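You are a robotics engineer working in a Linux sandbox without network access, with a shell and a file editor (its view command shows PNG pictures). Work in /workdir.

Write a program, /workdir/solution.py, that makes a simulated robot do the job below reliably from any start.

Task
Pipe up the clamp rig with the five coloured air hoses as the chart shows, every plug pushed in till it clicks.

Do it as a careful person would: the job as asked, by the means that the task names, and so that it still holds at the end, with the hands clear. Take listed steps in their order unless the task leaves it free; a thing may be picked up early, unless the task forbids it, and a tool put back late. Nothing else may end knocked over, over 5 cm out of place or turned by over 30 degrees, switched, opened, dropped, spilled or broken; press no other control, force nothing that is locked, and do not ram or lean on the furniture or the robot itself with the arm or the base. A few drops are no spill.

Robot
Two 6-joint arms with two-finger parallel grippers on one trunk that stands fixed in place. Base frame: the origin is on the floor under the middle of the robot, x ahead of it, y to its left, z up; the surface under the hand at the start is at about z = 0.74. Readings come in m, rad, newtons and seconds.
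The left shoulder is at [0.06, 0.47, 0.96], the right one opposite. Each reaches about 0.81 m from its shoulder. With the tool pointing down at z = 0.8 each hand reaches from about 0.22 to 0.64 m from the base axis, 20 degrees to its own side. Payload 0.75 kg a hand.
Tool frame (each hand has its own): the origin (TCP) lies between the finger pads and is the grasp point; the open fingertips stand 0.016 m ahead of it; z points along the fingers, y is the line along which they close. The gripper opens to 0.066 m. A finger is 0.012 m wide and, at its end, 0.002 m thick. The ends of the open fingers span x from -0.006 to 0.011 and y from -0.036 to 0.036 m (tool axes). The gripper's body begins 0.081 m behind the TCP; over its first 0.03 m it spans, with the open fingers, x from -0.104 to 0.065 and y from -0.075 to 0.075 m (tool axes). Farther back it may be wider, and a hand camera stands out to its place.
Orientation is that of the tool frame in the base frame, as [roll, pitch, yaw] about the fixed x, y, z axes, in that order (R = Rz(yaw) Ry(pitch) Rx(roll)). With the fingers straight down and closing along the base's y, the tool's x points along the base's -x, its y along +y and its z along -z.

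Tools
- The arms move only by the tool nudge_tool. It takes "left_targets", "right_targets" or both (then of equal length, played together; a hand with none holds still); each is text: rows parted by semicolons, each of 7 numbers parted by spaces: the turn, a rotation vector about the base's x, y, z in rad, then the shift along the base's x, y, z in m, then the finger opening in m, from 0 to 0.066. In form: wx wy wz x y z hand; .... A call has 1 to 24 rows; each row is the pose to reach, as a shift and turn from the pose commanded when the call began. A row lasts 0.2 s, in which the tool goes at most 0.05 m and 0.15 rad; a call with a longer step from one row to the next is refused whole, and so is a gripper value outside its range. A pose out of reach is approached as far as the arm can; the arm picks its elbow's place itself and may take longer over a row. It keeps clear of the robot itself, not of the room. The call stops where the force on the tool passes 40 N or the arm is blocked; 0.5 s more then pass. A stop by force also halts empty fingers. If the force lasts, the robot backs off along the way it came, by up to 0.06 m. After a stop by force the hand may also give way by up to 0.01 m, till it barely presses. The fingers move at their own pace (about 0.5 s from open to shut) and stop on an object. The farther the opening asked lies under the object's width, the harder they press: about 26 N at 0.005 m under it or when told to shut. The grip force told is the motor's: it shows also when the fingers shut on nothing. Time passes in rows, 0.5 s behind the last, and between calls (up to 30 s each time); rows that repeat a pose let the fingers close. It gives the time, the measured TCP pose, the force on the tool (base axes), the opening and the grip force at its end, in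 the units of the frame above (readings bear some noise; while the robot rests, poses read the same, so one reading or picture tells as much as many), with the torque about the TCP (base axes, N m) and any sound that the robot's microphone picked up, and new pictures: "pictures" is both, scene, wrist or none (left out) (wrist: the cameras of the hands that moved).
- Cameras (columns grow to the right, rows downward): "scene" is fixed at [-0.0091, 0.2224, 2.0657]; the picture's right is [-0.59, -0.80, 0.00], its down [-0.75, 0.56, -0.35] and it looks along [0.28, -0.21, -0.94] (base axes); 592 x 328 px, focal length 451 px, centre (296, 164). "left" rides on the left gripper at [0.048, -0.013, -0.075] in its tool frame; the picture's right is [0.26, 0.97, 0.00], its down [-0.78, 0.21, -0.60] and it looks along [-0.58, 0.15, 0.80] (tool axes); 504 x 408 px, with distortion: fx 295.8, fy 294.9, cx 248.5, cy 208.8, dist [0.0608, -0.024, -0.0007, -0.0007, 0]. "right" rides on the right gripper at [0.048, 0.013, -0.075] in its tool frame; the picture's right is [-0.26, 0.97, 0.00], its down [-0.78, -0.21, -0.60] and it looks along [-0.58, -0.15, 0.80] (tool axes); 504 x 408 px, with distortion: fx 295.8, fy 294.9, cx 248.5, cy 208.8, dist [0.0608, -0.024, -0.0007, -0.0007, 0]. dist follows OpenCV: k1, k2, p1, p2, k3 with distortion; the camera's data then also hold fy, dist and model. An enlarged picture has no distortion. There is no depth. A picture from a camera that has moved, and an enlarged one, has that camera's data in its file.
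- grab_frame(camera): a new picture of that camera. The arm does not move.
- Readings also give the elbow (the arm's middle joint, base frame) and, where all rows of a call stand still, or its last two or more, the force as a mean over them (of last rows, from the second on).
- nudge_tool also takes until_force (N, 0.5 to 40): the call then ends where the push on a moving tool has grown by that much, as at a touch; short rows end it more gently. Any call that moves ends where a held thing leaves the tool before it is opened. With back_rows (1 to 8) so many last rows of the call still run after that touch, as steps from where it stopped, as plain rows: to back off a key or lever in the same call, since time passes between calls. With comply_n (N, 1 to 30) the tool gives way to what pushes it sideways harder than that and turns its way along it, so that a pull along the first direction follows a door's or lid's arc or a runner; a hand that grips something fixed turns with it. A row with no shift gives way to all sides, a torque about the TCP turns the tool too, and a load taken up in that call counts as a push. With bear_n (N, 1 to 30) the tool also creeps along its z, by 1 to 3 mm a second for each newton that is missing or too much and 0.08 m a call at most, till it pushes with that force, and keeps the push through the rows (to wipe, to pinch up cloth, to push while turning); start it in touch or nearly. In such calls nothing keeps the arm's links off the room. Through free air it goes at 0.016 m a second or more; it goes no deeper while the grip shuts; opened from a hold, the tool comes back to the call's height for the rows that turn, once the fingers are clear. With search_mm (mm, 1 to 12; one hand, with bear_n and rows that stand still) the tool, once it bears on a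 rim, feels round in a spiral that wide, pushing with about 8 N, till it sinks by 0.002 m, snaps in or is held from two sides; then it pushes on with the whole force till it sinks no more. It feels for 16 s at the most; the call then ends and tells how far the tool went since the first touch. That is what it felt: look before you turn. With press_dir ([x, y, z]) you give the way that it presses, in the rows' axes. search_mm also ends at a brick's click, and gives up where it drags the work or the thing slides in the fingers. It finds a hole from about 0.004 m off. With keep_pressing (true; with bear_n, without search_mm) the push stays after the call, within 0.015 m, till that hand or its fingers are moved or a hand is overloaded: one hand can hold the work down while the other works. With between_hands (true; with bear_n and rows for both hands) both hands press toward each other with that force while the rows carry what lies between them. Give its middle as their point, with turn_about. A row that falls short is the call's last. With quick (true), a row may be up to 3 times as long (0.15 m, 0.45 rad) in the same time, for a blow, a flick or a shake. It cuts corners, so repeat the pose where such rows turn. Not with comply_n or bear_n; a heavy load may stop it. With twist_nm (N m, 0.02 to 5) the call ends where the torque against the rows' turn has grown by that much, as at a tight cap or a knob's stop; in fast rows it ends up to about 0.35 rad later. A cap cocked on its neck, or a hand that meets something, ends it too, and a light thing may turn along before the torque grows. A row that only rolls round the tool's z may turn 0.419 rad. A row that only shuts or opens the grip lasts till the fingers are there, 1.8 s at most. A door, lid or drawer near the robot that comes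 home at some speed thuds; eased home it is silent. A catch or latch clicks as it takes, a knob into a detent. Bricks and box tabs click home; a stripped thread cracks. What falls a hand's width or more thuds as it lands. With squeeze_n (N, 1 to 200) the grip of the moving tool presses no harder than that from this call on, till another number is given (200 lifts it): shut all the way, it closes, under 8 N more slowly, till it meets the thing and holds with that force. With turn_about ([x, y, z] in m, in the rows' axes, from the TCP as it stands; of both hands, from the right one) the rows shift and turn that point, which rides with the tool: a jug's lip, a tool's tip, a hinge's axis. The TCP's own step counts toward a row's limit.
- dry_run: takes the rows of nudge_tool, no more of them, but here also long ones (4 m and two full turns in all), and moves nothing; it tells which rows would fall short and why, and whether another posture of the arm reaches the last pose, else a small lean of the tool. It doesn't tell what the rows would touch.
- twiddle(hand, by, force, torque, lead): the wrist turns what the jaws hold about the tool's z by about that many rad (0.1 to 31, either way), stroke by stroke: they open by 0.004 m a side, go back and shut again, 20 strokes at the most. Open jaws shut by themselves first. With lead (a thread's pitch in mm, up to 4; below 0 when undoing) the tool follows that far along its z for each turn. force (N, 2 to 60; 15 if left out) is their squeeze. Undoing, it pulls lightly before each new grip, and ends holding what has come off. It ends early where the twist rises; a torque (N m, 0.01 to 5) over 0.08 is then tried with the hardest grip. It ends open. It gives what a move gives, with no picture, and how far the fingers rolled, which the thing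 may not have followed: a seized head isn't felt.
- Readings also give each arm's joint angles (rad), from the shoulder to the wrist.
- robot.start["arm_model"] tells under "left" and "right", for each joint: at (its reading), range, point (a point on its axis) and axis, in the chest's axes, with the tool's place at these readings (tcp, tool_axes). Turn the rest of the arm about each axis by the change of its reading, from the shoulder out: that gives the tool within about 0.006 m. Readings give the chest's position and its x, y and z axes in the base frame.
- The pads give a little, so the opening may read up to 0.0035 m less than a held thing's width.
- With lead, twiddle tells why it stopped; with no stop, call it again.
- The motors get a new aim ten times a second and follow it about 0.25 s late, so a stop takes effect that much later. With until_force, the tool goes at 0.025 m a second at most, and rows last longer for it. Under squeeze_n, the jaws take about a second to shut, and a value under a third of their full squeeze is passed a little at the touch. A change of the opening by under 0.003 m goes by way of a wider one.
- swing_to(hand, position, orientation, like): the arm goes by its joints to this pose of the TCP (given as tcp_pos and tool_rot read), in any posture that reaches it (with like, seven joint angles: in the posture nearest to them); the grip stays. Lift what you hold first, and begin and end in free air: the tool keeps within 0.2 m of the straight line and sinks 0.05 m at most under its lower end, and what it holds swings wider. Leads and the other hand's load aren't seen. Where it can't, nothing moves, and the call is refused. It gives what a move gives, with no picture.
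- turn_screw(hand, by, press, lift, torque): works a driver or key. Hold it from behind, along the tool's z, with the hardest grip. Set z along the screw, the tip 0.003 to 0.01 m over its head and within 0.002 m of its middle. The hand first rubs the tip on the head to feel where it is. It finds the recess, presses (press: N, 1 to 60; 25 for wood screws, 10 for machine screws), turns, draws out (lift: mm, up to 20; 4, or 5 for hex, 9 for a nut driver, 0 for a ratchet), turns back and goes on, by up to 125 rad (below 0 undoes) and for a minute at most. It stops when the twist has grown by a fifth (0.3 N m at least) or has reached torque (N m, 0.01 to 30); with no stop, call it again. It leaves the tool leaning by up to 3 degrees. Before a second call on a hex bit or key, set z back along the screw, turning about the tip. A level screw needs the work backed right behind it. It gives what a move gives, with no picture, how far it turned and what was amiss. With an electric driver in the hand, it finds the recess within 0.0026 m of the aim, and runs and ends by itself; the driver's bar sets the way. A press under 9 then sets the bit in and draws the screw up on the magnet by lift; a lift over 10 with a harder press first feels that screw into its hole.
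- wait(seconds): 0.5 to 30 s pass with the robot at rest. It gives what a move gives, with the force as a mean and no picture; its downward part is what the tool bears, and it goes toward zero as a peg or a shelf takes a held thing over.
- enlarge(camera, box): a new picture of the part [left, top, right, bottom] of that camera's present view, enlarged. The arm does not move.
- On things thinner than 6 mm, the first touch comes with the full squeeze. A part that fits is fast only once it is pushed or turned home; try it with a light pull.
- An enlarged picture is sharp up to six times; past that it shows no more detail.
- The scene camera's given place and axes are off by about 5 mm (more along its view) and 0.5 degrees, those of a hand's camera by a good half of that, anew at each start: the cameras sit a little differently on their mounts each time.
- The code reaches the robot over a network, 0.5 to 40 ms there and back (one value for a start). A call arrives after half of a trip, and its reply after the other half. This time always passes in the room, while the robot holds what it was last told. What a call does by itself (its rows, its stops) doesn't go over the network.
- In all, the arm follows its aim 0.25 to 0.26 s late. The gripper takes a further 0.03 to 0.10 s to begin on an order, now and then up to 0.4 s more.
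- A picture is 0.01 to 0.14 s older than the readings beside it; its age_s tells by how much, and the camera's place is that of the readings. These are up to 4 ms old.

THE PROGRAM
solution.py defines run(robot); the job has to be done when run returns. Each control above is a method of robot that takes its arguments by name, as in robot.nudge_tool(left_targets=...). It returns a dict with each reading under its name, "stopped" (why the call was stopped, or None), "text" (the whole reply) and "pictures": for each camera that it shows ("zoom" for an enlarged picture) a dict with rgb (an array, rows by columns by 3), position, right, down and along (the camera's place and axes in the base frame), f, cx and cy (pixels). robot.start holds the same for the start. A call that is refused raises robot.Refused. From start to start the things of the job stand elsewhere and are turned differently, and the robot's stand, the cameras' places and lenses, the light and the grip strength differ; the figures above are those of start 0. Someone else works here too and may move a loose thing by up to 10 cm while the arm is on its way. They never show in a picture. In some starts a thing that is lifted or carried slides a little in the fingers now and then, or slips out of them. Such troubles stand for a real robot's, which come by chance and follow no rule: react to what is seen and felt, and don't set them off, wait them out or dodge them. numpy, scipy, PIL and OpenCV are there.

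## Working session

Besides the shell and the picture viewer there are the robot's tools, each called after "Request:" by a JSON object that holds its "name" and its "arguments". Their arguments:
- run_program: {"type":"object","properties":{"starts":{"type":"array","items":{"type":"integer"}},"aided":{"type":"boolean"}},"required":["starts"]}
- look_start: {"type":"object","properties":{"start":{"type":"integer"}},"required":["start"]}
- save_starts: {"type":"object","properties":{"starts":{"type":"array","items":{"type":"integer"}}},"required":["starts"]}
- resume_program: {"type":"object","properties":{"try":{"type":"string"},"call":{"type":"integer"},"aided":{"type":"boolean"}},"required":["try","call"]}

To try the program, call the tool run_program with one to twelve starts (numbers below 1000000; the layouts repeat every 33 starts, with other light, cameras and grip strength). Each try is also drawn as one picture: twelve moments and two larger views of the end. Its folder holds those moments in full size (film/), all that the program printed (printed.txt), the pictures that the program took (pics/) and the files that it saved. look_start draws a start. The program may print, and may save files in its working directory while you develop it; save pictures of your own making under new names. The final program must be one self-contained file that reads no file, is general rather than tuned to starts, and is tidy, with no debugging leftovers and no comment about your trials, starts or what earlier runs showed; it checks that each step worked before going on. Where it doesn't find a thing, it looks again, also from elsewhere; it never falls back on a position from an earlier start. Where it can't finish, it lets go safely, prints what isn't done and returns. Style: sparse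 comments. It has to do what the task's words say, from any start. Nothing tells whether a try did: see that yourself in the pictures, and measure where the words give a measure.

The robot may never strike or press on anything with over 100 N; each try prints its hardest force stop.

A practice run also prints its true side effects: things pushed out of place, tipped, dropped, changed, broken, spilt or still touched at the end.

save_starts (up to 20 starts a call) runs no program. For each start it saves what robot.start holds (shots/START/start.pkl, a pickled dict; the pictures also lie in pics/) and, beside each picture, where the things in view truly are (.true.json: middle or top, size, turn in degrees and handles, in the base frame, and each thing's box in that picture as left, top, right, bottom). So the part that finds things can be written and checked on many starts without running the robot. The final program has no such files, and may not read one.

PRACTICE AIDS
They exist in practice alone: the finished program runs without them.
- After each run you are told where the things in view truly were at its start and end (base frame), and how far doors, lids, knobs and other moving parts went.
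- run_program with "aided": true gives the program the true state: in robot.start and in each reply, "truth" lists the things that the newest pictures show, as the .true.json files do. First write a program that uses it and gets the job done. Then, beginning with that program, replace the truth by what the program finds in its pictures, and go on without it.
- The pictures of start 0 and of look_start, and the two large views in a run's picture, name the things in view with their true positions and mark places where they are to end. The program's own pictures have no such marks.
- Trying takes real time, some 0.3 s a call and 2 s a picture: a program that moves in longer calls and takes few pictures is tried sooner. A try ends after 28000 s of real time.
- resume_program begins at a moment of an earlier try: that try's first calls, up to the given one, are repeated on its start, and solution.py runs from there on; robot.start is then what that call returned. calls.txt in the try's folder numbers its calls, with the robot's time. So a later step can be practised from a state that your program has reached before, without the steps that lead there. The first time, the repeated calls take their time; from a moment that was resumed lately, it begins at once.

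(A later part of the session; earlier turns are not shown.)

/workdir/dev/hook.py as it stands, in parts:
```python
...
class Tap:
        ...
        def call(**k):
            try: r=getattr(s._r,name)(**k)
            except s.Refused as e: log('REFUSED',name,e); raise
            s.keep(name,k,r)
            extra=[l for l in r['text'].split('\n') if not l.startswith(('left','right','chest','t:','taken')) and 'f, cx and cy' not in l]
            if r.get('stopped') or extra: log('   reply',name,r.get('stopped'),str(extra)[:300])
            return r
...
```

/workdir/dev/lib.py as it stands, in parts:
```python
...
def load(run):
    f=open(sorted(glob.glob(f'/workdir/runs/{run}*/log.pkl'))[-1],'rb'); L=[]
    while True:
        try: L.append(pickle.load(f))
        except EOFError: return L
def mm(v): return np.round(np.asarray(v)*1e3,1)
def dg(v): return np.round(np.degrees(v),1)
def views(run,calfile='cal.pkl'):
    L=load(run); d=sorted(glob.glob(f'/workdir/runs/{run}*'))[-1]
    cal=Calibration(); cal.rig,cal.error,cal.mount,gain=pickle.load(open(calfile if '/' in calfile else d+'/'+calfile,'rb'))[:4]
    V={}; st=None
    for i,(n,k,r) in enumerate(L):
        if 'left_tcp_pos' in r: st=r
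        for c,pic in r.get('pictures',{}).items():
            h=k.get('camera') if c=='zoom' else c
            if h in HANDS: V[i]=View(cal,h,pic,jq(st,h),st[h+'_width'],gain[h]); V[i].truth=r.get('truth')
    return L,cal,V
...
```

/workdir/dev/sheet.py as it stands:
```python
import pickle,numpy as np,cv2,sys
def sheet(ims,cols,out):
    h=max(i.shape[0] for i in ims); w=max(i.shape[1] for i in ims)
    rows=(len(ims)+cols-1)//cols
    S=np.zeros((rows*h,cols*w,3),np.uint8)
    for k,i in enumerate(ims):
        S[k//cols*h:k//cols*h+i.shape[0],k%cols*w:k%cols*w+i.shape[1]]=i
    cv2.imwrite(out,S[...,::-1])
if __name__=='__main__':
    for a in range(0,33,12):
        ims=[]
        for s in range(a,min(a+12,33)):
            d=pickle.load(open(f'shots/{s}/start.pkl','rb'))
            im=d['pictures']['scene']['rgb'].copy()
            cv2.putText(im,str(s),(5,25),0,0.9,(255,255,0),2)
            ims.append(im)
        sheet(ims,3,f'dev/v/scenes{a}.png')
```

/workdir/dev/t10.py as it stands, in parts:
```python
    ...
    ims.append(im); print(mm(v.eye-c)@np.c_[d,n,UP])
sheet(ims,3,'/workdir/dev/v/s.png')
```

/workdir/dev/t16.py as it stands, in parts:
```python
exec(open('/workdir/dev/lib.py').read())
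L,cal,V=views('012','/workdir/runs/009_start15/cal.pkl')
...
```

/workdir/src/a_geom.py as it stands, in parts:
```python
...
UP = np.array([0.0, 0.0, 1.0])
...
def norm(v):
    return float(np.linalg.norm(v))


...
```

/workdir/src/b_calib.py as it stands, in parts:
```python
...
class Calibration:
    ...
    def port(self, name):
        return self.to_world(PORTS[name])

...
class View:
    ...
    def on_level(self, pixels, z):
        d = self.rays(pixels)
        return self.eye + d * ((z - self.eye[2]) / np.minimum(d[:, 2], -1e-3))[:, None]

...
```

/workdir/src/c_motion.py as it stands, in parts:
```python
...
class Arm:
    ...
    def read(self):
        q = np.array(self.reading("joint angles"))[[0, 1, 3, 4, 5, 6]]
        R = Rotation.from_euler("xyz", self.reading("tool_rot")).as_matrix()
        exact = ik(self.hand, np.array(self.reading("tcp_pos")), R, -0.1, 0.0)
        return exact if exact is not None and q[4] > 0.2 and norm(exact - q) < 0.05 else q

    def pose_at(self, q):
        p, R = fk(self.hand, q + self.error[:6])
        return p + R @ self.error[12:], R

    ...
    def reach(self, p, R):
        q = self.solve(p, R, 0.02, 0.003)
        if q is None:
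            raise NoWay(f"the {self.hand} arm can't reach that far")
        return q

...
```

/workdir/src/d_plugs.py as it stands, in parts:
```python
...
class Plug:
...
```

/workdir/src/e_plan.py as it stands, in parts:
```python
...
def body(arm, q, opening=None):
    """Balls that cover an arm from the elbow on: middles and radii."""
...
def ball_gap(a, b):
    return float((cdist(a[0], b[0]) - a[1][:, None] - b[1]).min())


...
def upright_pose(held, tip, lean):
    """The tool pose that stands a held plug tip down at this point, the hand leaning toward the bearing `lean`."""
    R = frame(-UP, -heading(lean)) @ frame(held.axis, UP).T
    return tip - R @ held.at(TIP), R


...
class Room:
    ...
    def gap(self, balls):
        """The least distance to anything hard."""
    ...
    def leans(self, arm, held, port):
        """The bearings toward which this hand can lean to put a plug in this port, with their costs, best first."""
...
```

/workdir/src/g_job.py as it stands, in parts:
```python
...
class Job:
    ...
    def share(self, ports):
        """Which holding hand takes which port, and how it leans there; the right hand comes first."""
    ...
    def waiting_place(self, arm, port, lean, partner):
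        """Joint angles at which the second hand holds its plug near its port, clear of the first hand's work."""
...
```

```bash
cd /workdir; cat > dev/sv.py <<'E'
# usage: sv.py run cols scale call... : pictures by call number
exec(open('/workdir/dev/lib.py').read())
L=load(sys.argv[1]); ims=[]
for a in sys.argv[4:]:
    lo,_,hi=a.partition('-')
    for k in range(int(lo),min(int(hi or lo)+1,len(L))):
        for c,pic in L[k][2].get('pictures',{}).items():
            im=cv2.resize(pic['rgb'],None,fx=float(sys.argv[3]),fy=float(sys.argv[3]),interpolation=cv2.INTER_AREA).copy()
            cv2.putText(im,f"{k} {L[k][1].get('camera',c)}",(4,16),0,.5,(255,0,255),2); ims.append(im)
sheet(ims,int(sys.argv[2]),'/workdir/dev/v/s.png'); print(len(ims))
E
python3 dev/sv.py 013_start15 4 .8 30 45 47 50 52 57 61 63 65 67 69 73
```

```text
12
```

View /workdir/dev/v/s.png

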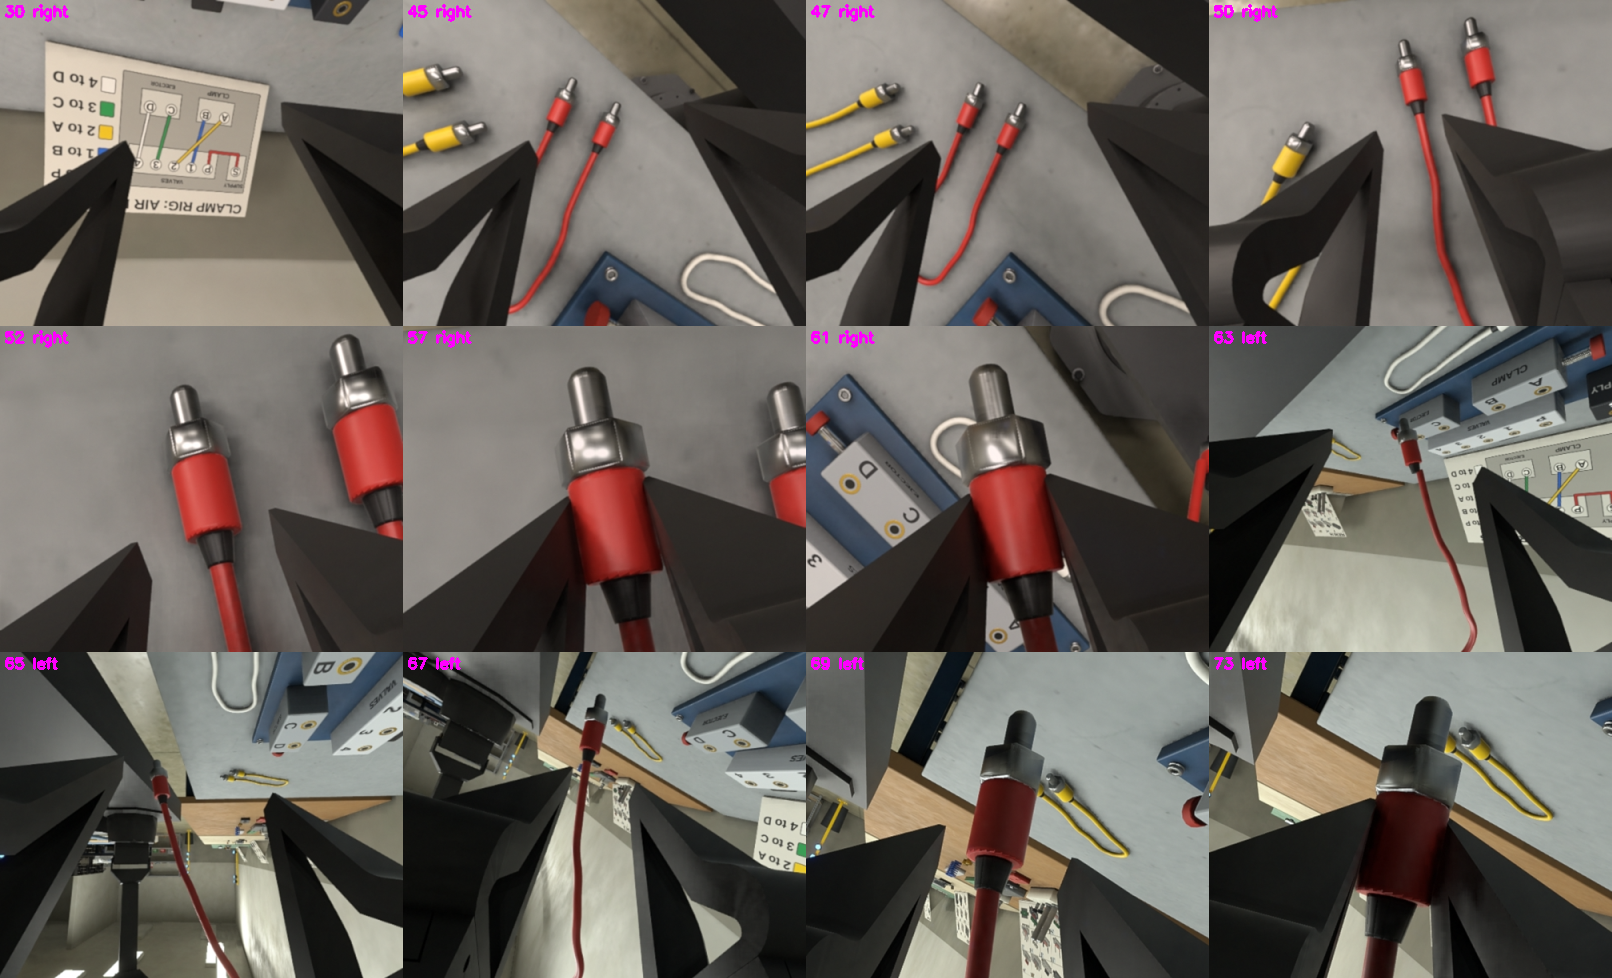

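```bash
cd /workdir; ls runs/013_start15/film/ | head -20; python3 -c "
from PIL import Image
im=Image.open('runs/013_start15/film.png'); print(im.size)"
```

```text
00_0s.png
01_13s.png
02_28s.png
03_36s.png
04_50s.png
05_63s.png
06_75s.png
07_91s.png
08_104s.png
09_113s.png
10_134s.png
11_141s.png
(1280, 1000)
```

View /workdir/runs/013_start15/film.png

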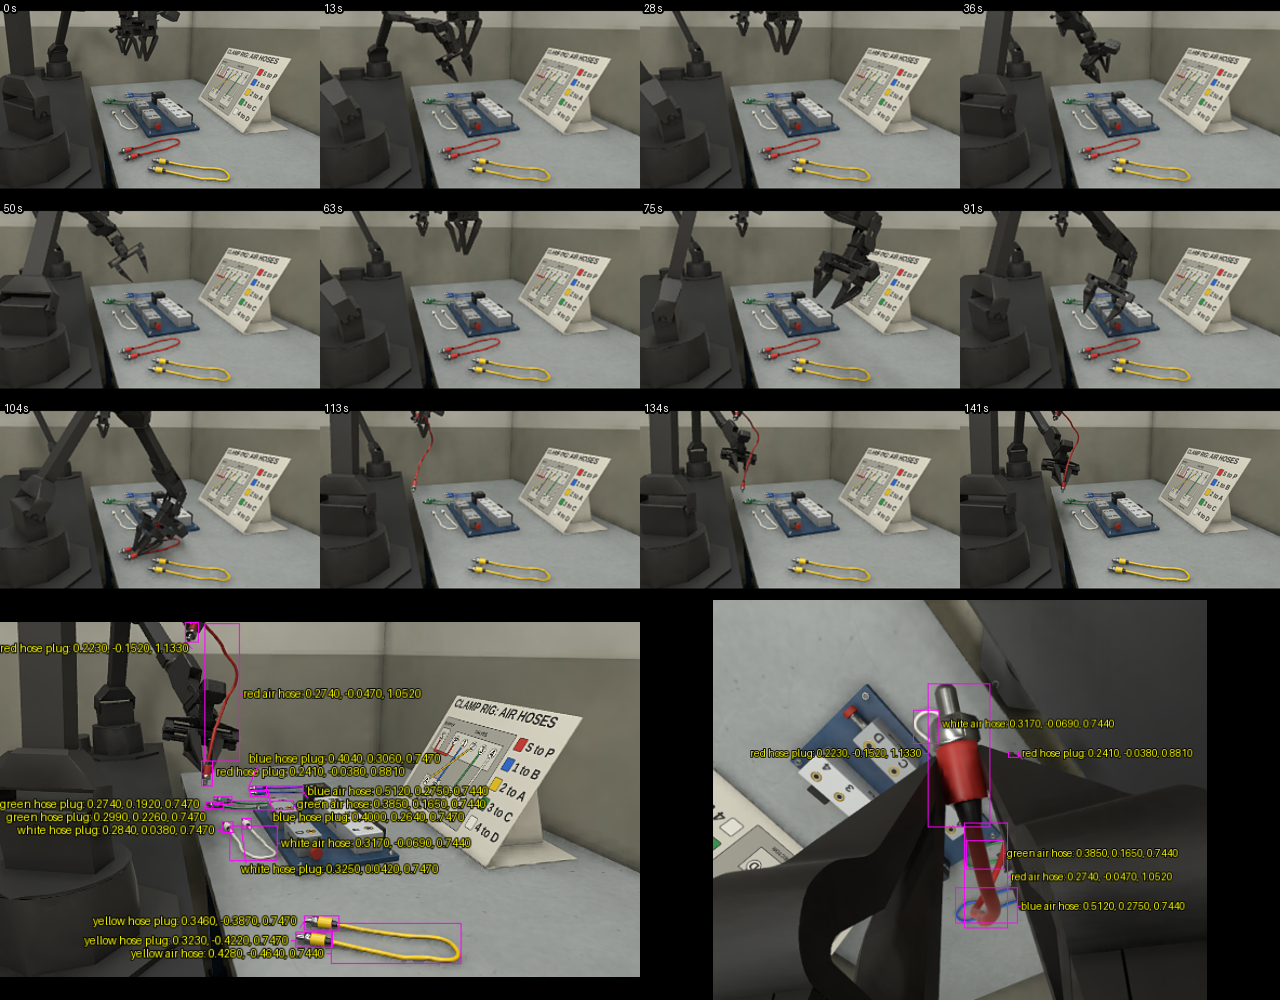

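```bash
cd /workdir; cat >> dev/lib.py <<'E'
class Fake:
    class Refused(Exception): pass
    def __init__(s,st): s.start=st
def offline(run,n):
    L=load(run); d=sorted(glob.glob(f'/workdir/runs/{run}*'))[-1]
    st=dict([r for _,_,r in L[:n+1] if 'left_tcp_pos' in r][-1]); st['pictures']=L[0][2]['pictures']
    job=Job(Fake(st)); S=pickle.load(open(f'{d}/state{n}.pkl','rb')); c=job.cal
    c.rig,c.error,c.mount,job.station.gain,job.room.seated=S['rig'],S['error'],S['mount'],S['gain'],S['seated']
    if S.get('chart'): job.room.chart=Chart.__new__(Chart); job.room.chart.__dict__=S['chart']
    for h,a in job.arms.items():
        a.command,a.sag,a.opening,held=S['arms'][h]; a.held=held and Plug(*held); a.lens.mount=c.mount[h]
    return job
E
cat > dev/t17.py <<'E'
exec(open('/workdir/dev/lib.py').read())
L,cal,V=views('013_start15')
for k,px in ((45,[(345,5),(440,100),(500,165)]),(47,[(400,5),(500,90)])):
    for z in (.80,.833,.86): print(k,z,np.round(V[k].on_level(px,z)[:,:2],3).tolist())
print('table edge',np.round(V[45].on_level([(210,5),(350,128)],.74),3))
for run,n in (('013_start15',73),('013_start8',75)):
    job=offline(run,n); plan=job.share('SP'); arm,port,lean=plan[0]
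    print([(round(c,2),int(dg(l))) for c,l in job.room.leans(arm,arm.held,port)])
    goals={arm:arm.reach(*upright_pose(arm.held,job.cal.port(port)+.05*UP,lean)),plan[1][0]:job.waiting_place(*plan[1],plan[0])}
    for a,q in goals.items(): print(a.hand,np.round(a.read(),2),np.round(q,2),mm(a.pose_at(q)[0]))
    for s in np.linspace(0,1,11):
        qs={a:a.read()+(q-a.read())*s for a,q in goals.items()}; B=[body(a,q) for a,q in qs.items()]; T=[a.pose_at(q)[0] for a,q in qs.items()]
        print(round(s,1),mm([job.room.gap(b) for b in B]),mm(ball_gap(*B)),mm(norm(T[0]-T[1])),mm(T[0]),mm(T[1]))
E
python3 dev/t17.py
```

```text
45 0.8 [[0.189, -0.318], [0.185, -0.242], [0.186, -0.183]]
45 0.833 [[0.216, -0.321], [0.213, -0.262], [0.214, -0.215]]
45 0.86 [[0.238, -0.323], [0.236, -0.278], [0.236, -0.242]]
47 0.8 [[0.174, -0.279], [0.18, -0.224]]
47 0.833 [[0.191, -0.274], [0.195, -0.231]]
47 0.86 [[0.205, -0.27], [0.208, -0.236]]
table edge [[ 0.208 -0.382  0.74 ]
 [ 0.202 -0.254  0.74 ]]
[(np.float64(0.13), -113), (np.float64(0.13), -158), (np.float64(0.13), -108), (np.float64(0.15), -153), (np.float64(0.16), -163), (np.float64(0.16), -103), (np.float64(0.18), -98), (np.float64(0.18), -168), (np.float64(0.26), -173), (np.float64(0.28), -93), (np.float64(0.52), -178), (np.float64(0.54), -88), (np.float64(0.82), -183), (np.float64(0.84), -118), (np.float64(0.86), -83), (np.float64(0.86), -148), (np.float64(1.21), -188), (np.float64(1.52), -123), (np.float64(1.54), -143)]
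right [ 1.09  0.19  1.02  0.01  2.08 -0.02] [ 0.7   0.75  1.26  0.89  0.47 -1.11] [514.3   7.7 880.9]
left [ 1.06  0.37  1.98  1.93  0.47 -1.95] [ 0.83  0.43  1.76 -1.19  0.45  1.61] [492.5 121.3 900.2]
0.0 [369.6 123.3] 166.7 273.8 [ 226.9 -141.3 1149.3] [241.5 -28.  900.5]
0.1 [334.1 115.6] 125.7 250.5 [ 244.2 -106.2 1118.6] [242.  -15.2 885.2]
0.2 [300.5 109.8] 88.6 232.8 [ 262.1  -73.3 1089.3] [249.8   1.5 869.2]
0.3 [267.2  94.8] 56.4 217.5 [ 281.9  -43.2 1061.8] [265.2  21.  854.7]
0.4 [234.6  83.6] 32.1 201.9 [ 304.6  -16.7 1035.9] [287.9  41.8 843.4]
0.5 [204.   58.3] 14.7 183.8 [ 331.     5.3 1011.2] [317.   62.5 837.1]
0.6 [176.2  39.7] 7.5 162.1 [361.4  21.7 987.1] [350.8  81.6 836.9]
0.7 [152.1  41.5] 15.2 136.9 [396.   31.3 962.8] [387.4  98.  843.5]
0.8 [128.8  55.9] 37.2 112.2 [433.9  32.9 937.4] [424.6 110.4 856.8]
0.9 [100.9  58.8] 37.2 100.0 [474.   25.3 910.3] [460.3 118.3 876.2]
1.0 [72.4 81.8] 53.8 117.3 [514.3   7.7 880.9] [492.5 121.3 900.2]
[(np.float64(0.13), -159), (np.float64(0.13), -109), (np.float64(0.16), -164), (np.float64(0.16), -104), (np.float64(0.17), -114), (np.float64(0.18), -169), (np.float64(0.18), -99), (np.float64(0.23), -174), (np.float64(0.25), -154), (np.float64(0.31), -94), (np.float64(0.48), -179), (np.float64(0.58), -89), (np.float64(0.78), -184), (np.float64(0.86), -119), (np.float64(0.91), -84), (np.float64(0.94), -149), (np.float64(1.17), -189), (np.float64(1.52), -124), (np.float64(1.59), -144)]
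right [ 1.12  0.18  1.04 -0.05  2.04 -0.03] [ 0.95  0.77  1.22 -0.91  0.55  1.19] [519.    4.6 881.4]
left [ 0.98  0.32  1.94  2.05  0.61 -1.95] [ 0.76  0.2   1.92 -0.87  0.53  1.37] [464.2 159.3 948.6]
0.0 [371.5 162.7] 126.6 208.5 [ 228.1 -140.2 1149.1] [256.  -47.4 964.5]
0.1 [330.6 153.3] 103.2 193.5 [ 266.3 -117.4 1119.4] [252.5 -31.2 946.7]
0.2 [293.  147.4] 78.1 190.9 [ 305.3  -98.3 1090.9] [256.4 -10.9 928.4]
0.3 [257.6 148.6] 50.4 194.7 [ 343.9  -82.3 1063.8] [267.7  12.5 911.7]
0.4 [227.8 128.8] 32.8 199.3 [ 380.8  -68.4 1037.9] [286.   37.7 898.4]
0.5 [201.7 105.6] 27.1 200.7 [ 415.1  -55.8 1013.1] [310.4  63.5 890.3]
0.6 [177.8  94.3] 23.7 197.2 [445.9 -43.8 988.6] [339.4  88.6 888.5]
0.7 [153.5  94.7] 26.7 189.1 [472.4 -31.8 963.9] [371.3 111.7 893.7]
0.8 [128.  106.3] 38.3 178.9 [493.8 -19.6 938.2] [403.9 131.7 905.9]
0.9 [101.5 119.9] 41.5 172.4 [509.5  -7.3 910.9] [435.5 147.8 924.6]
1.0 [ 72.9 135.9] 58.9 177.4 [519.    4.6 881.4] [464.2 159.3 948.6]
```

```bash
cd /workdir; ls; ls src dev runs; wc -l src/*.py dev/*.py; cat src/a_geom.py src/b_calib.py
```

```text
__pycache__
dev
pics
runs
shots
solution.py
src
start0
dev:
ba.pkl
base.py
cal0.pkl
cal13.pkl
cal8.pkl
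e1.py
e2.py
e3.py
e4.py
e5.py
e6.py
e7.py
e8.py
hook.py
kin.py
lib.py
m1.py
mk.sh
rings.py
sh.py
sheet.py
sub.py
sv.py
t1.py
t10.py
t12.py
t13.py
t14.py
t15.py
t16.py
t17.py
t2.py
t3.py
t4.py
t5.py
t6.py
t7.py
t8.py
t9.py
v

runs:
002_start1
004_start0
005_start15
005_start25
006_start15
007_start0
007_start13
007_start8
008_start13
009_start15
010_start15
011_start15
012_start15
013_start0
013_start15
013_start8

src:
a_geom.py
b_calib.py
c_motion.py
d_plugs.py
e_plan.py
f_survey.py
g_job.py
   114 src/a_geom.py
   268 src/b_calib.py
   229 src/c_motion.py
   246 src/d_plugs.py
   199 src/e_plan.py
    57 src/f_survey.py
   270 src/g_job.py
    61 dev/base.py
    14 dev/e1.py
    19 dev/e2.py
    25 dev/e3.py
    23 dev/e4.py
    26 dev/e5.py
    36 dev/e6.py
    16 dev/e7.py
    21 dev/e8.py
    61 dev/hook.py
    37 dev/kin.py
    45 dev/lib.py
    16 dev/m1.py
    21 dev/rings.py
    14 dev/sh.py
    17 dev/sheet.py
     0 dev/sub.py
    10 dev/sv.py
    11 dev/t1.py
    11 dev/t10.py
    14 dev/t12.py
    26 dev/t13.py
    24 dev/t14.py
    15 dev/t15.py
    10 dev/t16.py
    13 dev/t17.py
    12 dev/t2.py
    60 dev/t3.py
    32 dev/t4.py
    12 dev/t5.py
    30 dev/t6.py
    25 dev/t7.py
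    17 dev/t8.py
    31 dev/t9.py
  2188 total
"""Pipes up the clamp rig: five air hoses, ten push-in plugs."""
import copy
import itertools

import cv2
import numpy as np
from scipy.optimize import least_squares
from scipy.spatial.distance import cdist
from scipy.spatial.transform import Rotation

# ---------------------------------------------------------------- geometry

HANDS = ("left", "right")
UP = np.array([0.0, 0.0, 1.0])
TABLE = 0.74
PORT_Z = TABLE + 0.052

# Sockets in the rig's own frame: origin at port 2, x away from the robot.
PORTS = {name: np.array(mm) / 1000.0 for name, mm in {
    "S": (0, 180, 10), "P": (0, 96, 0), "1": (0, 48, 0), "2": (0, 0, 0), "3": (0, -48, 0), "4": (0, -96, 0),
    "A": (-108, 122, 0), "B": (-108, 68, 0), "C": (-108, -23, 0), "D": (-108, -77, 0)}.items()}
SOCKETS = np.array(list(PORTS.values()))


def unit(v):
    v = np.asarray(v, float)
    return v / (np.linalg.norm(v, axis=-1, keepdims=True) + 1e-12)


def norm(v):
    return float(np.linalg.norm(v))


def turn(vector):
    return cv2.Rodrigues(np.asarray(vector, float))[0]


def turn_of(R):
    return Rotation.from_matrix(R).as_rotvec()


def rot_z(a):
    c, s = np.cos(a), np.sin(a)
    return np.array([[c, -s, 0], [s, c, 0], [0, 0, 1.0]])


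def rot_y(a):
    c, s = np.cos(a), np.sin(a)
    return np.array([[c, 0, s], [0, 1.0, 0], [-s, 0, c]])


def heading(a):
    return np.array([np.cos(a), np.sin(a), 0.0])


def angle_between(a, b):
    return float(np.arccos(np.clip(unit(a) @ unit(b), -1, 1)))


def frame(z, x_hint):
    z = unit(z)
    x = unit(x_hint - z * (z @ x_hint))
    return np.column_stack([x, np.cross(z, x), z])


# ---------------------------------------------------------------- arm model

MIRROR = {"left": -1, "right": 1}
UPPER_ARM, FOREARM, HAND, KNEE = 0.30594, 0.3, 0.1997, 0.1974
Q_LOW = np.array([-3.054, -1.815, 0.035, -3.054, -1.832, -3.054])
Q_HIGH = np.array([3.054, 1.2217, 3.106, 3.054, 2.199, 3.054])


def shoulder(hand):
    return np.array([0.06, -0.47 * MIRROR[hand], 0.96])


def chain(hand, q):
    """Elbow, wrist, tool point and tool axes at these joint angles."""
    s = MIRROR[hand]
    base = rot_z(s * q[0])
    elbow = shoulder(hand) + UPPER_ARM * (base @ rot_y(q[1] + KNEE))[:, 2]
    fore = base @ rot_y(q[1] + q[2])
    wrist = elbow + FOREARM * fore[:, 2]
    R = fore @ rot_z(s * q[3]) @ rot_y(q[4]) @ rot_z(s * q[5])
    return elbow, wrist, wrist + HAND * R[:, 2], R


def fk(hand, q):
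    return chain(hand, q)[2:]


def ik(hand, p, R, margin=0.06, slack=0.008):
    """Joint angles for a tool pose, elbow up and wrist unflipped; None if out of range."""
    s = MIRROR[hand]
    w = p - HAND * R[:, 2] - shoulder(hand)
    r = np.hypot(w[0], w[1])
    d = np.hypot(r, w[2])
    if not 0.1 < d < UPPER_ARM + FOREARM - slack:
        return None
    azimuth = np.arctan2(w[1], w[0])
    t1 = np.arctan2(r, w[2]) - np.arccos(min(1.0, (d * d + UPPER_ARM ** 2 - FOREARM ** 2) / (2 * d * UPPER_ARM)))
    t2 = np.arctan2(r - UPPER_ARM * np.sin(t1), w[2] - UPPER_ARM * np.cos(t1))
    M = (rot_z(azimuth) @ rot_y(t2)).T @ R
    q = np.array([s * azimuth, t1 - KNEE, t2 - t1 + KNEE, s * np.arctan2(M[1, 2], M[0, 2]),
                  np.arccos(np.clip(M[2, 2], -1, 1)), s * np.arctan2(M[2, 1], -M[2, 0])])
    return q if np.all(q > Q_LOW + margin) and np.all(q < Q_HIGH - margin) else None


def jacobian(hand, q):
    p, R = fk(hand, q)
    moved = [fk(hand, q + 1e-5 * e) for e in np.eye(6)]
    return np.array([np.r_[p1 - p, (R1 @ R.T)[[2, 0, 1], [1, 2, 0]]] for p1, R1 in moved]).T / 1e-5


# ---------------------------------------------------------------- pictures and calibration

class Calibration:
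    """The rig's place, and for each arm: joint offsets, camera shift and turn, fingertip shift."""

    SPREAD = np.r_[np.radians([1.0, 1.0, 1.0, 3.0, 2.0, 1.5]), [0.004] * 3, [0.005] * 3, [0.0007] * 3]

    def __init__(self):
        self.rig = None
        self.error = {hand: np.zeros(15) for hand in HANDS}
        self.mount = {}
        self.marks = []

    def to_world(self, points, rig=None):
        x, y, yaw = self.rig if rig is None else rig
        return np.asarray(points) @ rot_z(yaw).T + [x, y, PORT_Z]

    def port(self, name):
        return self.to_world(PORTS[name])

    def fit(self):
        def residuals(x):
            errors = dict(zip(HANDS, x[3:].reshape(2, 15)))
            out = [errors[hand] / self.SPREAD for hand in HANDS]
            for view, points, pixels, sigma, on_hand in self.marks:
                e = errors[view.hand]
                if on_hand:
                    seen = view.project(view.tool_to_world(points, e), e)
                else:
                    seen = view.project(self.to_world(points, x[:3]), e)
                out.append((seen - pixels).ravel() / sigma)
            return np.concatenate(out)

        x = np.r_[self.rig, self.error["left"], self.error["right"]]
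        x = least_squares(residuals, x, loss="soft_l1", f_scale=2.0, x_scale=0.01, max_nfev=12).x
        self.rig = x[:3]
        self.error = dict(zip(HANDS, x[3:].reshape(2, 15)))


class View:
    """One picture of a hand camera, with the means to go between it and the room."""

    def __init__(self, cal, hand, pic, q, opening, gain=1.0):
        self.cal, self.hand, self.q, self.opening = cal, hand, q, opening
        self.rgb = pic["rgb"].astype(np.float32) * gain
        self.size = np.array(self.rgb.shape[1::-1])
        self.f = np.array([pic["f"], pic.get("fy", pic["f"])])
        self.centre = np.array([pic["cx"], pic["cy"]])
        self.dist = np.array(pic.get("dist", np.zeros(5)), float)
        u, _, vt = np.linalg.svd(np.column_stack([pic["right"], pic["down"], pic["along"]]))
        p, R = fk(hand, q)
        self.mount = cal.mount.setdefault(hand, (R.T @ (pic["position"] - p), R.T @ u @ vt))
        R = u @ vt @ self.mount[1].T
        exact = ik(hand, pic["position"] - R @ self.mount[0], R, -0.1, 0.0)
        if exact is not None and abs(q[4]) > 0.05 and norm(exact - q) < 0.1:
            self.q = exact
        self.key = self.tones = None

    def pose(self, error=None):
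        """Camera place and axes, then tool place and axes, as they truly are."""
        e = self.cal.error[self.hand] if error is None else error
        if e.tobytes() != self.key:
            p, R = fk(self.hand, self.q + e[:6])
            self.key = e.tobytes()
            self._pose = p + R @ (self.mount[0] + e[6:9]), R @ turn(e[9:12]) @ self.mount[1], p + R @ e[12:], R
        return self._pose

    @property
    def eye(self):
        return self.pose()[0]

    def tool_to_world(self, points, error=None):
        _, _, p, R = self.pose(error)
        return np.asarray(points) @ R.T + p

    def depth(self, points):
        eye, C = self.pose()[:2]
        return (points - eye) @ C[:, 2]

    def project(self, points, error=None):
        eye, C = self.pose(error)[:2]
        X = (points - eye) @ C
        xy = np.clip(X[..., :2] / np.maximum(X[..., 2:], 1e-4), -1.5, 1.5)
        k1, k2, p1, p2, k3 = self.dist
        x, y = xy[..., 0], xy[..., 1]
        r2 = x * x + y * y
        g = 1 + r2 * (k1 + r2 * (k2 + r2 * k3))
        xy = np.stack([x * g + 2 * p1 * x * y + p2 * (r2 + 2 * x * x), y * g + p1 * (r2 + 2 * y * y) + 2 * p2 * x * y], -1)
        return np.where(X[..., 2:] > 1e-3, xy * self.f + self.centre - PIXEL_SHIFT, -1e4)

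    def rays(self, pixels):
        K = np.array([[self.f[0], 0, self.centre[0]], [0, self.f[1], self.centre[1]], [0, 0, 1]])
        xy = cv2.undistortPoints(np.asarray(pixels, float).reshape(-1, 1, 2) + PIXEL_SHIFT, K, self.dist)[:, 0]
        return unit(np.c_[xy, np.ones(len(xy))] @ self.pose()[1].T)

    def on_level(self, pixels, z):
        d = self.rays(pixels)
        return self.eye + d * ((z - self.eye[2]) / np.minimum(d[:, 2], -1e-3))[:, None]

    def inside(self, pixels, border=2):
        return np.all((pixels >= border) & (pixels <= self.size - 1 - border), axis=-1)

    def sample(self, points, image=None):
        return sample(self.rgb if image is None else image, self.project(points))


PIXEL_SHIFT = 0.5
RING, RING_HEIGHT = (0.0062, 0.009), 0.0002


def sample(image, pixels):
    flat = pixels.reshape(-1, 2).astype(np.float32)
    count = len(flat)
    flat = np.pad(flat, ((0, -count % 1024), (0, 0))).reshape(-1, 1024, 2)
    out = cv2.remap(image, flat, None, cv2.INTER_LINEAR, borderMode=cv2.BORDER_REPLICATE)
    return out.reshape(-1, *image.shape[2:])[:count].reshape(pixels.shape[:-1] + image.shape[2:])


def yellowness(rgb):
    return ((rgb[..., 0] + rgb[..., 1]) / 2 - rgb[..., 2]) / (rgb.mean(-1) + 30)


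def brass_rings(view):
    """Pixel centres of the closed brass rings in a picture."""
    y = yellowness(cv2.GaussianBlur(view.rgb, (0, 0), 0.6))
    y -= np.median(y)
    found = []
    for level in (0.16, 0.11, 0.23):
        mask = (y > level).astype(np.uint8)
        count, labels, stats, _ = cv2.connectedComponentsWithStats(mask)
        for i in range(1, count):
            x0, y0, w, h, area = stats[i]
            if area < 15 or max(w, h) > 70:
                continue
            hull = cv2.convexHull(np.argwhere(labels[y0:y0 + h, x0:x0 + w] == i)[:, ::-1].astype(np.float32))
            if len(hull) < 6:
                continue
            (u, v), (a, b), _ = cv2.fitEllipse(hull)
            disc = np.pi * a * b / 4
            c = np.array([u + x0, v + y0])
            if abs(cv2.contourArea(hull) / (disc + 1e-6) - 0.96) > 0.08 or not 0.4 * disc < area < 1.05 * disc:
                continue
            if view.inside(c) and not mask[round(c[1]), round(c[0])] and all(norm(c - o) > 4 for o in found):
                found.append(c)
    return np.array(found).reshape(-1, 2)


def match_rig(view):
    """Which ring is which socket, by the pattern alone: (rig pose, socket numbers, pixels) or None."""
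    pixels = brass_rings(view)
    if len(pixels) < 6:
        return None
    seen = view.on_level(pixels, PORT_Z)[:, :2] @ [1, 1j]
    model = SOCKETS[:, :2] @ [1, 1j]
    best = []
    for (a, b), (i, j) in itertools.product(itertools.combinations(range(len(seen)), 2), itertools.permutations(range(10), 2)):
        k = (seen[b] - seen[a]) / (model[j] - model[i])
        if abs(model[j] - model[i]) < 0.09 or abs(abs(k) - 1) > 0.15 or abs(np.angle(k)) > 0.8:
            continue
        gaps = np.abs(seen[:, None] - (seen[a] + k * (model - model[i])))
        best.append((np.exp(-(gaps.min(0) / 0.012) ** 2).sum(), k, seen[a] - k * model[i], gaps))
    if not best:
        return None
    _, k, origin, gaps = max(best, key=lambda b: b[0])
    ids = np.flatnonzero(gaps.min(0) < 0.016)
    if len(ids) < 6 or np.sum(ids >= 6) < 2:
        return None
    return np.array([origin.real, origin.imag, np.angle(k)]), ids, pixels[gaps.argmin(0)[ids]]


def find_socket(view, centre, reach=0.005):
    """Pixel of the socket expected near this point, by template in the block's top plane; or None."""
    step = 0.0004
    n, m = 30, int(reach / step) + 1
    ticks = np.arange(-n - m, n + m + 1) * step
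    away = unit((centre - view.eye) * [1, 1, 0] + [1e-6, 0, 0])
    grid = centre + ticks[:, None, None] * away + ticks[None, :, None] * np.cross(UP, away)
    if not view.inside(view.project(grid[m:-m:n, m:-m:n]), -3).all():
        return None
    patch = view.sample(grid)
    r = np.hypot(*np.meshgrid(ticks[m:-m], ticks[m:-m]))
    blur = 0.9 * view.depth(centre) / view.f[0] / step
    slant = max(0.2, -unit(centre - view.eye)[2])
    scores = []
    for image, shape in ((yellowness(patch), (r > RING[0] - 0.0003) & (r < RING[1])), (-patch.mean(2), r < 0.0041)):
        template = cv2.GaussianBlur(shape.astype(np.float32), (0, 0), sigmaX=blur, sigmaY=blur / slant)
        crop = slice(None) if len(scores) == 0 else slice(n - 14, -(n - 14))
        scores.append(cv2.matchTemplate(np.ascontiguousarray(image[crop, crop]), template[crop, crop], cv2.TM_CCOEFF_NORMED))
    score = scores[0] + 0.4 * np.maximum(scores[1], 0)
    i, j = np.unravel_index(score.argmax(), score.shape)
    if scores[0][i, j] < 0.68 or min(i, j) == 0 or max(i, j) == 2 * m:
        return None
    di, dj = peak_offset(score[i - 1:i + 2, j]), peak_offset(score[i, j - 1:j + 2])
    return view.project(centre + step * ((i + di - m) * away + (j + dj - m) * np.cross(UP, away)))


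def gauge_socket(view, guess):
    """A near socket's place from the two edges of its brass ring, whose size tells the distance; or None."""
    pixel = find_socket(view, guess, 0.008)
    if pixel is None:
        return None
    ray = view.rays([pixel])[0]
    centre = view.eye + ray * ((guess - view.eye) @ ray)
    ways = np.array([heading(a) for a in np.linspace(0, 2 * np.pi, 48, endpoint=False)])
    brass = yellowness(cv2.GaussianBlur(view.rgb, (0, 0), 1.0))
    offsets = np.arange(-14, 15) * 0.0001
    for _ in range(3):
        rims, pixels, normals = [], [], []
        for radius, sign in zip(RING, (1, -1)):
            rim = radius * ways + RING_HEIGHT * (sign * ways @ ray < 0)[:, None] * UP
            profile = view.sample(centre + rim + offsets[:, None, None] * ways, brass)
            slope = sign * (profile[4:] - profile[:-4])
            for j, i in enumerate(slope.argmax(0)):
                if 0 < i < len(slope) - 1 and slope[i, j] > 0.3 * np.median(slope.max(0)):
                    edge = centre + rim[j] + (offsets[i + 2] + 0.0001 * peak_offset(slope[i - 1:i + 2, j])) * ways[j]
                    at, on = view.project(np.array([edge, edge + 0.0001 * np.cross(UP, ways[j])]))
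                    rims.append(rim[j])
                    pixels.append(at)
                    normals.append(unit(on - at)[::-1] * [1, -1] * (0.3 + 0.7 * norm(np.cross(ways[j], unit(ray * [1, 1, 0])))))
        if len(rims) < 40:
            return None
        scale = 0.2 + 0.00004 * view.f[0] / view.depth(centre)
        fit = least_squares(lambda c: ((view.project(c + np.array(rims)) - pixels) * normals).sum(1) / scale, centre,
                            loss="cauchy", x_scale=0.001)
        centre = fit.x
    return centre if np.median(np.abs(fit.fun)) < 1.5 and norm(centre - guess) < 0.012 else None


def peak_offset(three):
    a, b, c = three
    return float(np.clip(0.5 * (a - c) / min(a - 2 * b + c, -1e-9), -0.5, 0.5))


def note_sockets(view, reach=0.005):
    """Adds the sockets that show in this picture to the calibration; returns how many."""
    found = [(s, find_socket(view, view.cal.to_world(s), reach)) for s in SOCKETS]
    found = [(s, pixel) for s, pixel in found if pixel is not None]
    if found:
        view.cal.marks.append((view, np.array([s for s, _ in found]), np.array([p for _, p in found]), 0.7, False))
    return len(found)


# Outline of a fingertip as its camera sees it: tool x, y beyond the pad, tool z.
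FINGERTIP = np.array([[13.6, 11.3, -10], [7.9, 0.25, 16], [-2.1, 0.1, 16], [-11.3, 2.6, -10]]) / 1000


def note_fingertips(views):
    """Adds the fingertips, seen in several pictures with the same opening, to the calibration."""
    view = views[0]
    grey = np.log(np.percentile([v.rgb.mean(2) for v in views], 70, axis=0).astype(np.float32) + 10)
    grey = cv2.GaussianBlur(grey, (0, 0), 1.2)
    slope = np.dstack([cv2.Sobel(grey, -1, 1, 0), cv2.Sobel(grey, -1, 0, 1)])
    for side in (1, -1):
        corners = (FINGERTIP + [0, view.opening / 2, 0]) * [1, side, 1]
        u = view.project(view.tool_to_world(corners))
        steps = np.linspace(0.05, 0.45, 10)[:, None]
        edges = [(u[1] + steps * (u[0] - u[1]), u[1] - u[0]), (u[1] + (0.1 + 1.6 * steps) * (u[2] - u[1]), u[2] - u[1]),
                 (u[2] + steps * (u[3] - u[2]), u[3] - u[2])]
        shift = np.zeros(2)
        for span, step in ((36, 1.5), (1.5, 0.25)):
            shifts = shift + np.array(list(itertools.product(np.arange(-span, span + 0.01, step), repeat=2)))
            scores = [np.maximum(sample(slope, shifts[:, None] + at) @ (side * unit([-d[1], d[0]])), 0).mean(1) for at, d in edges]
            total = np.prod(scores, axis=0)
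            shift = shifts[total.argmax()]
        if total.max() > 0.1:
            view.cal.marks.append((view, corners[1:3], u[1:3] + shift, 0.5, True))
```

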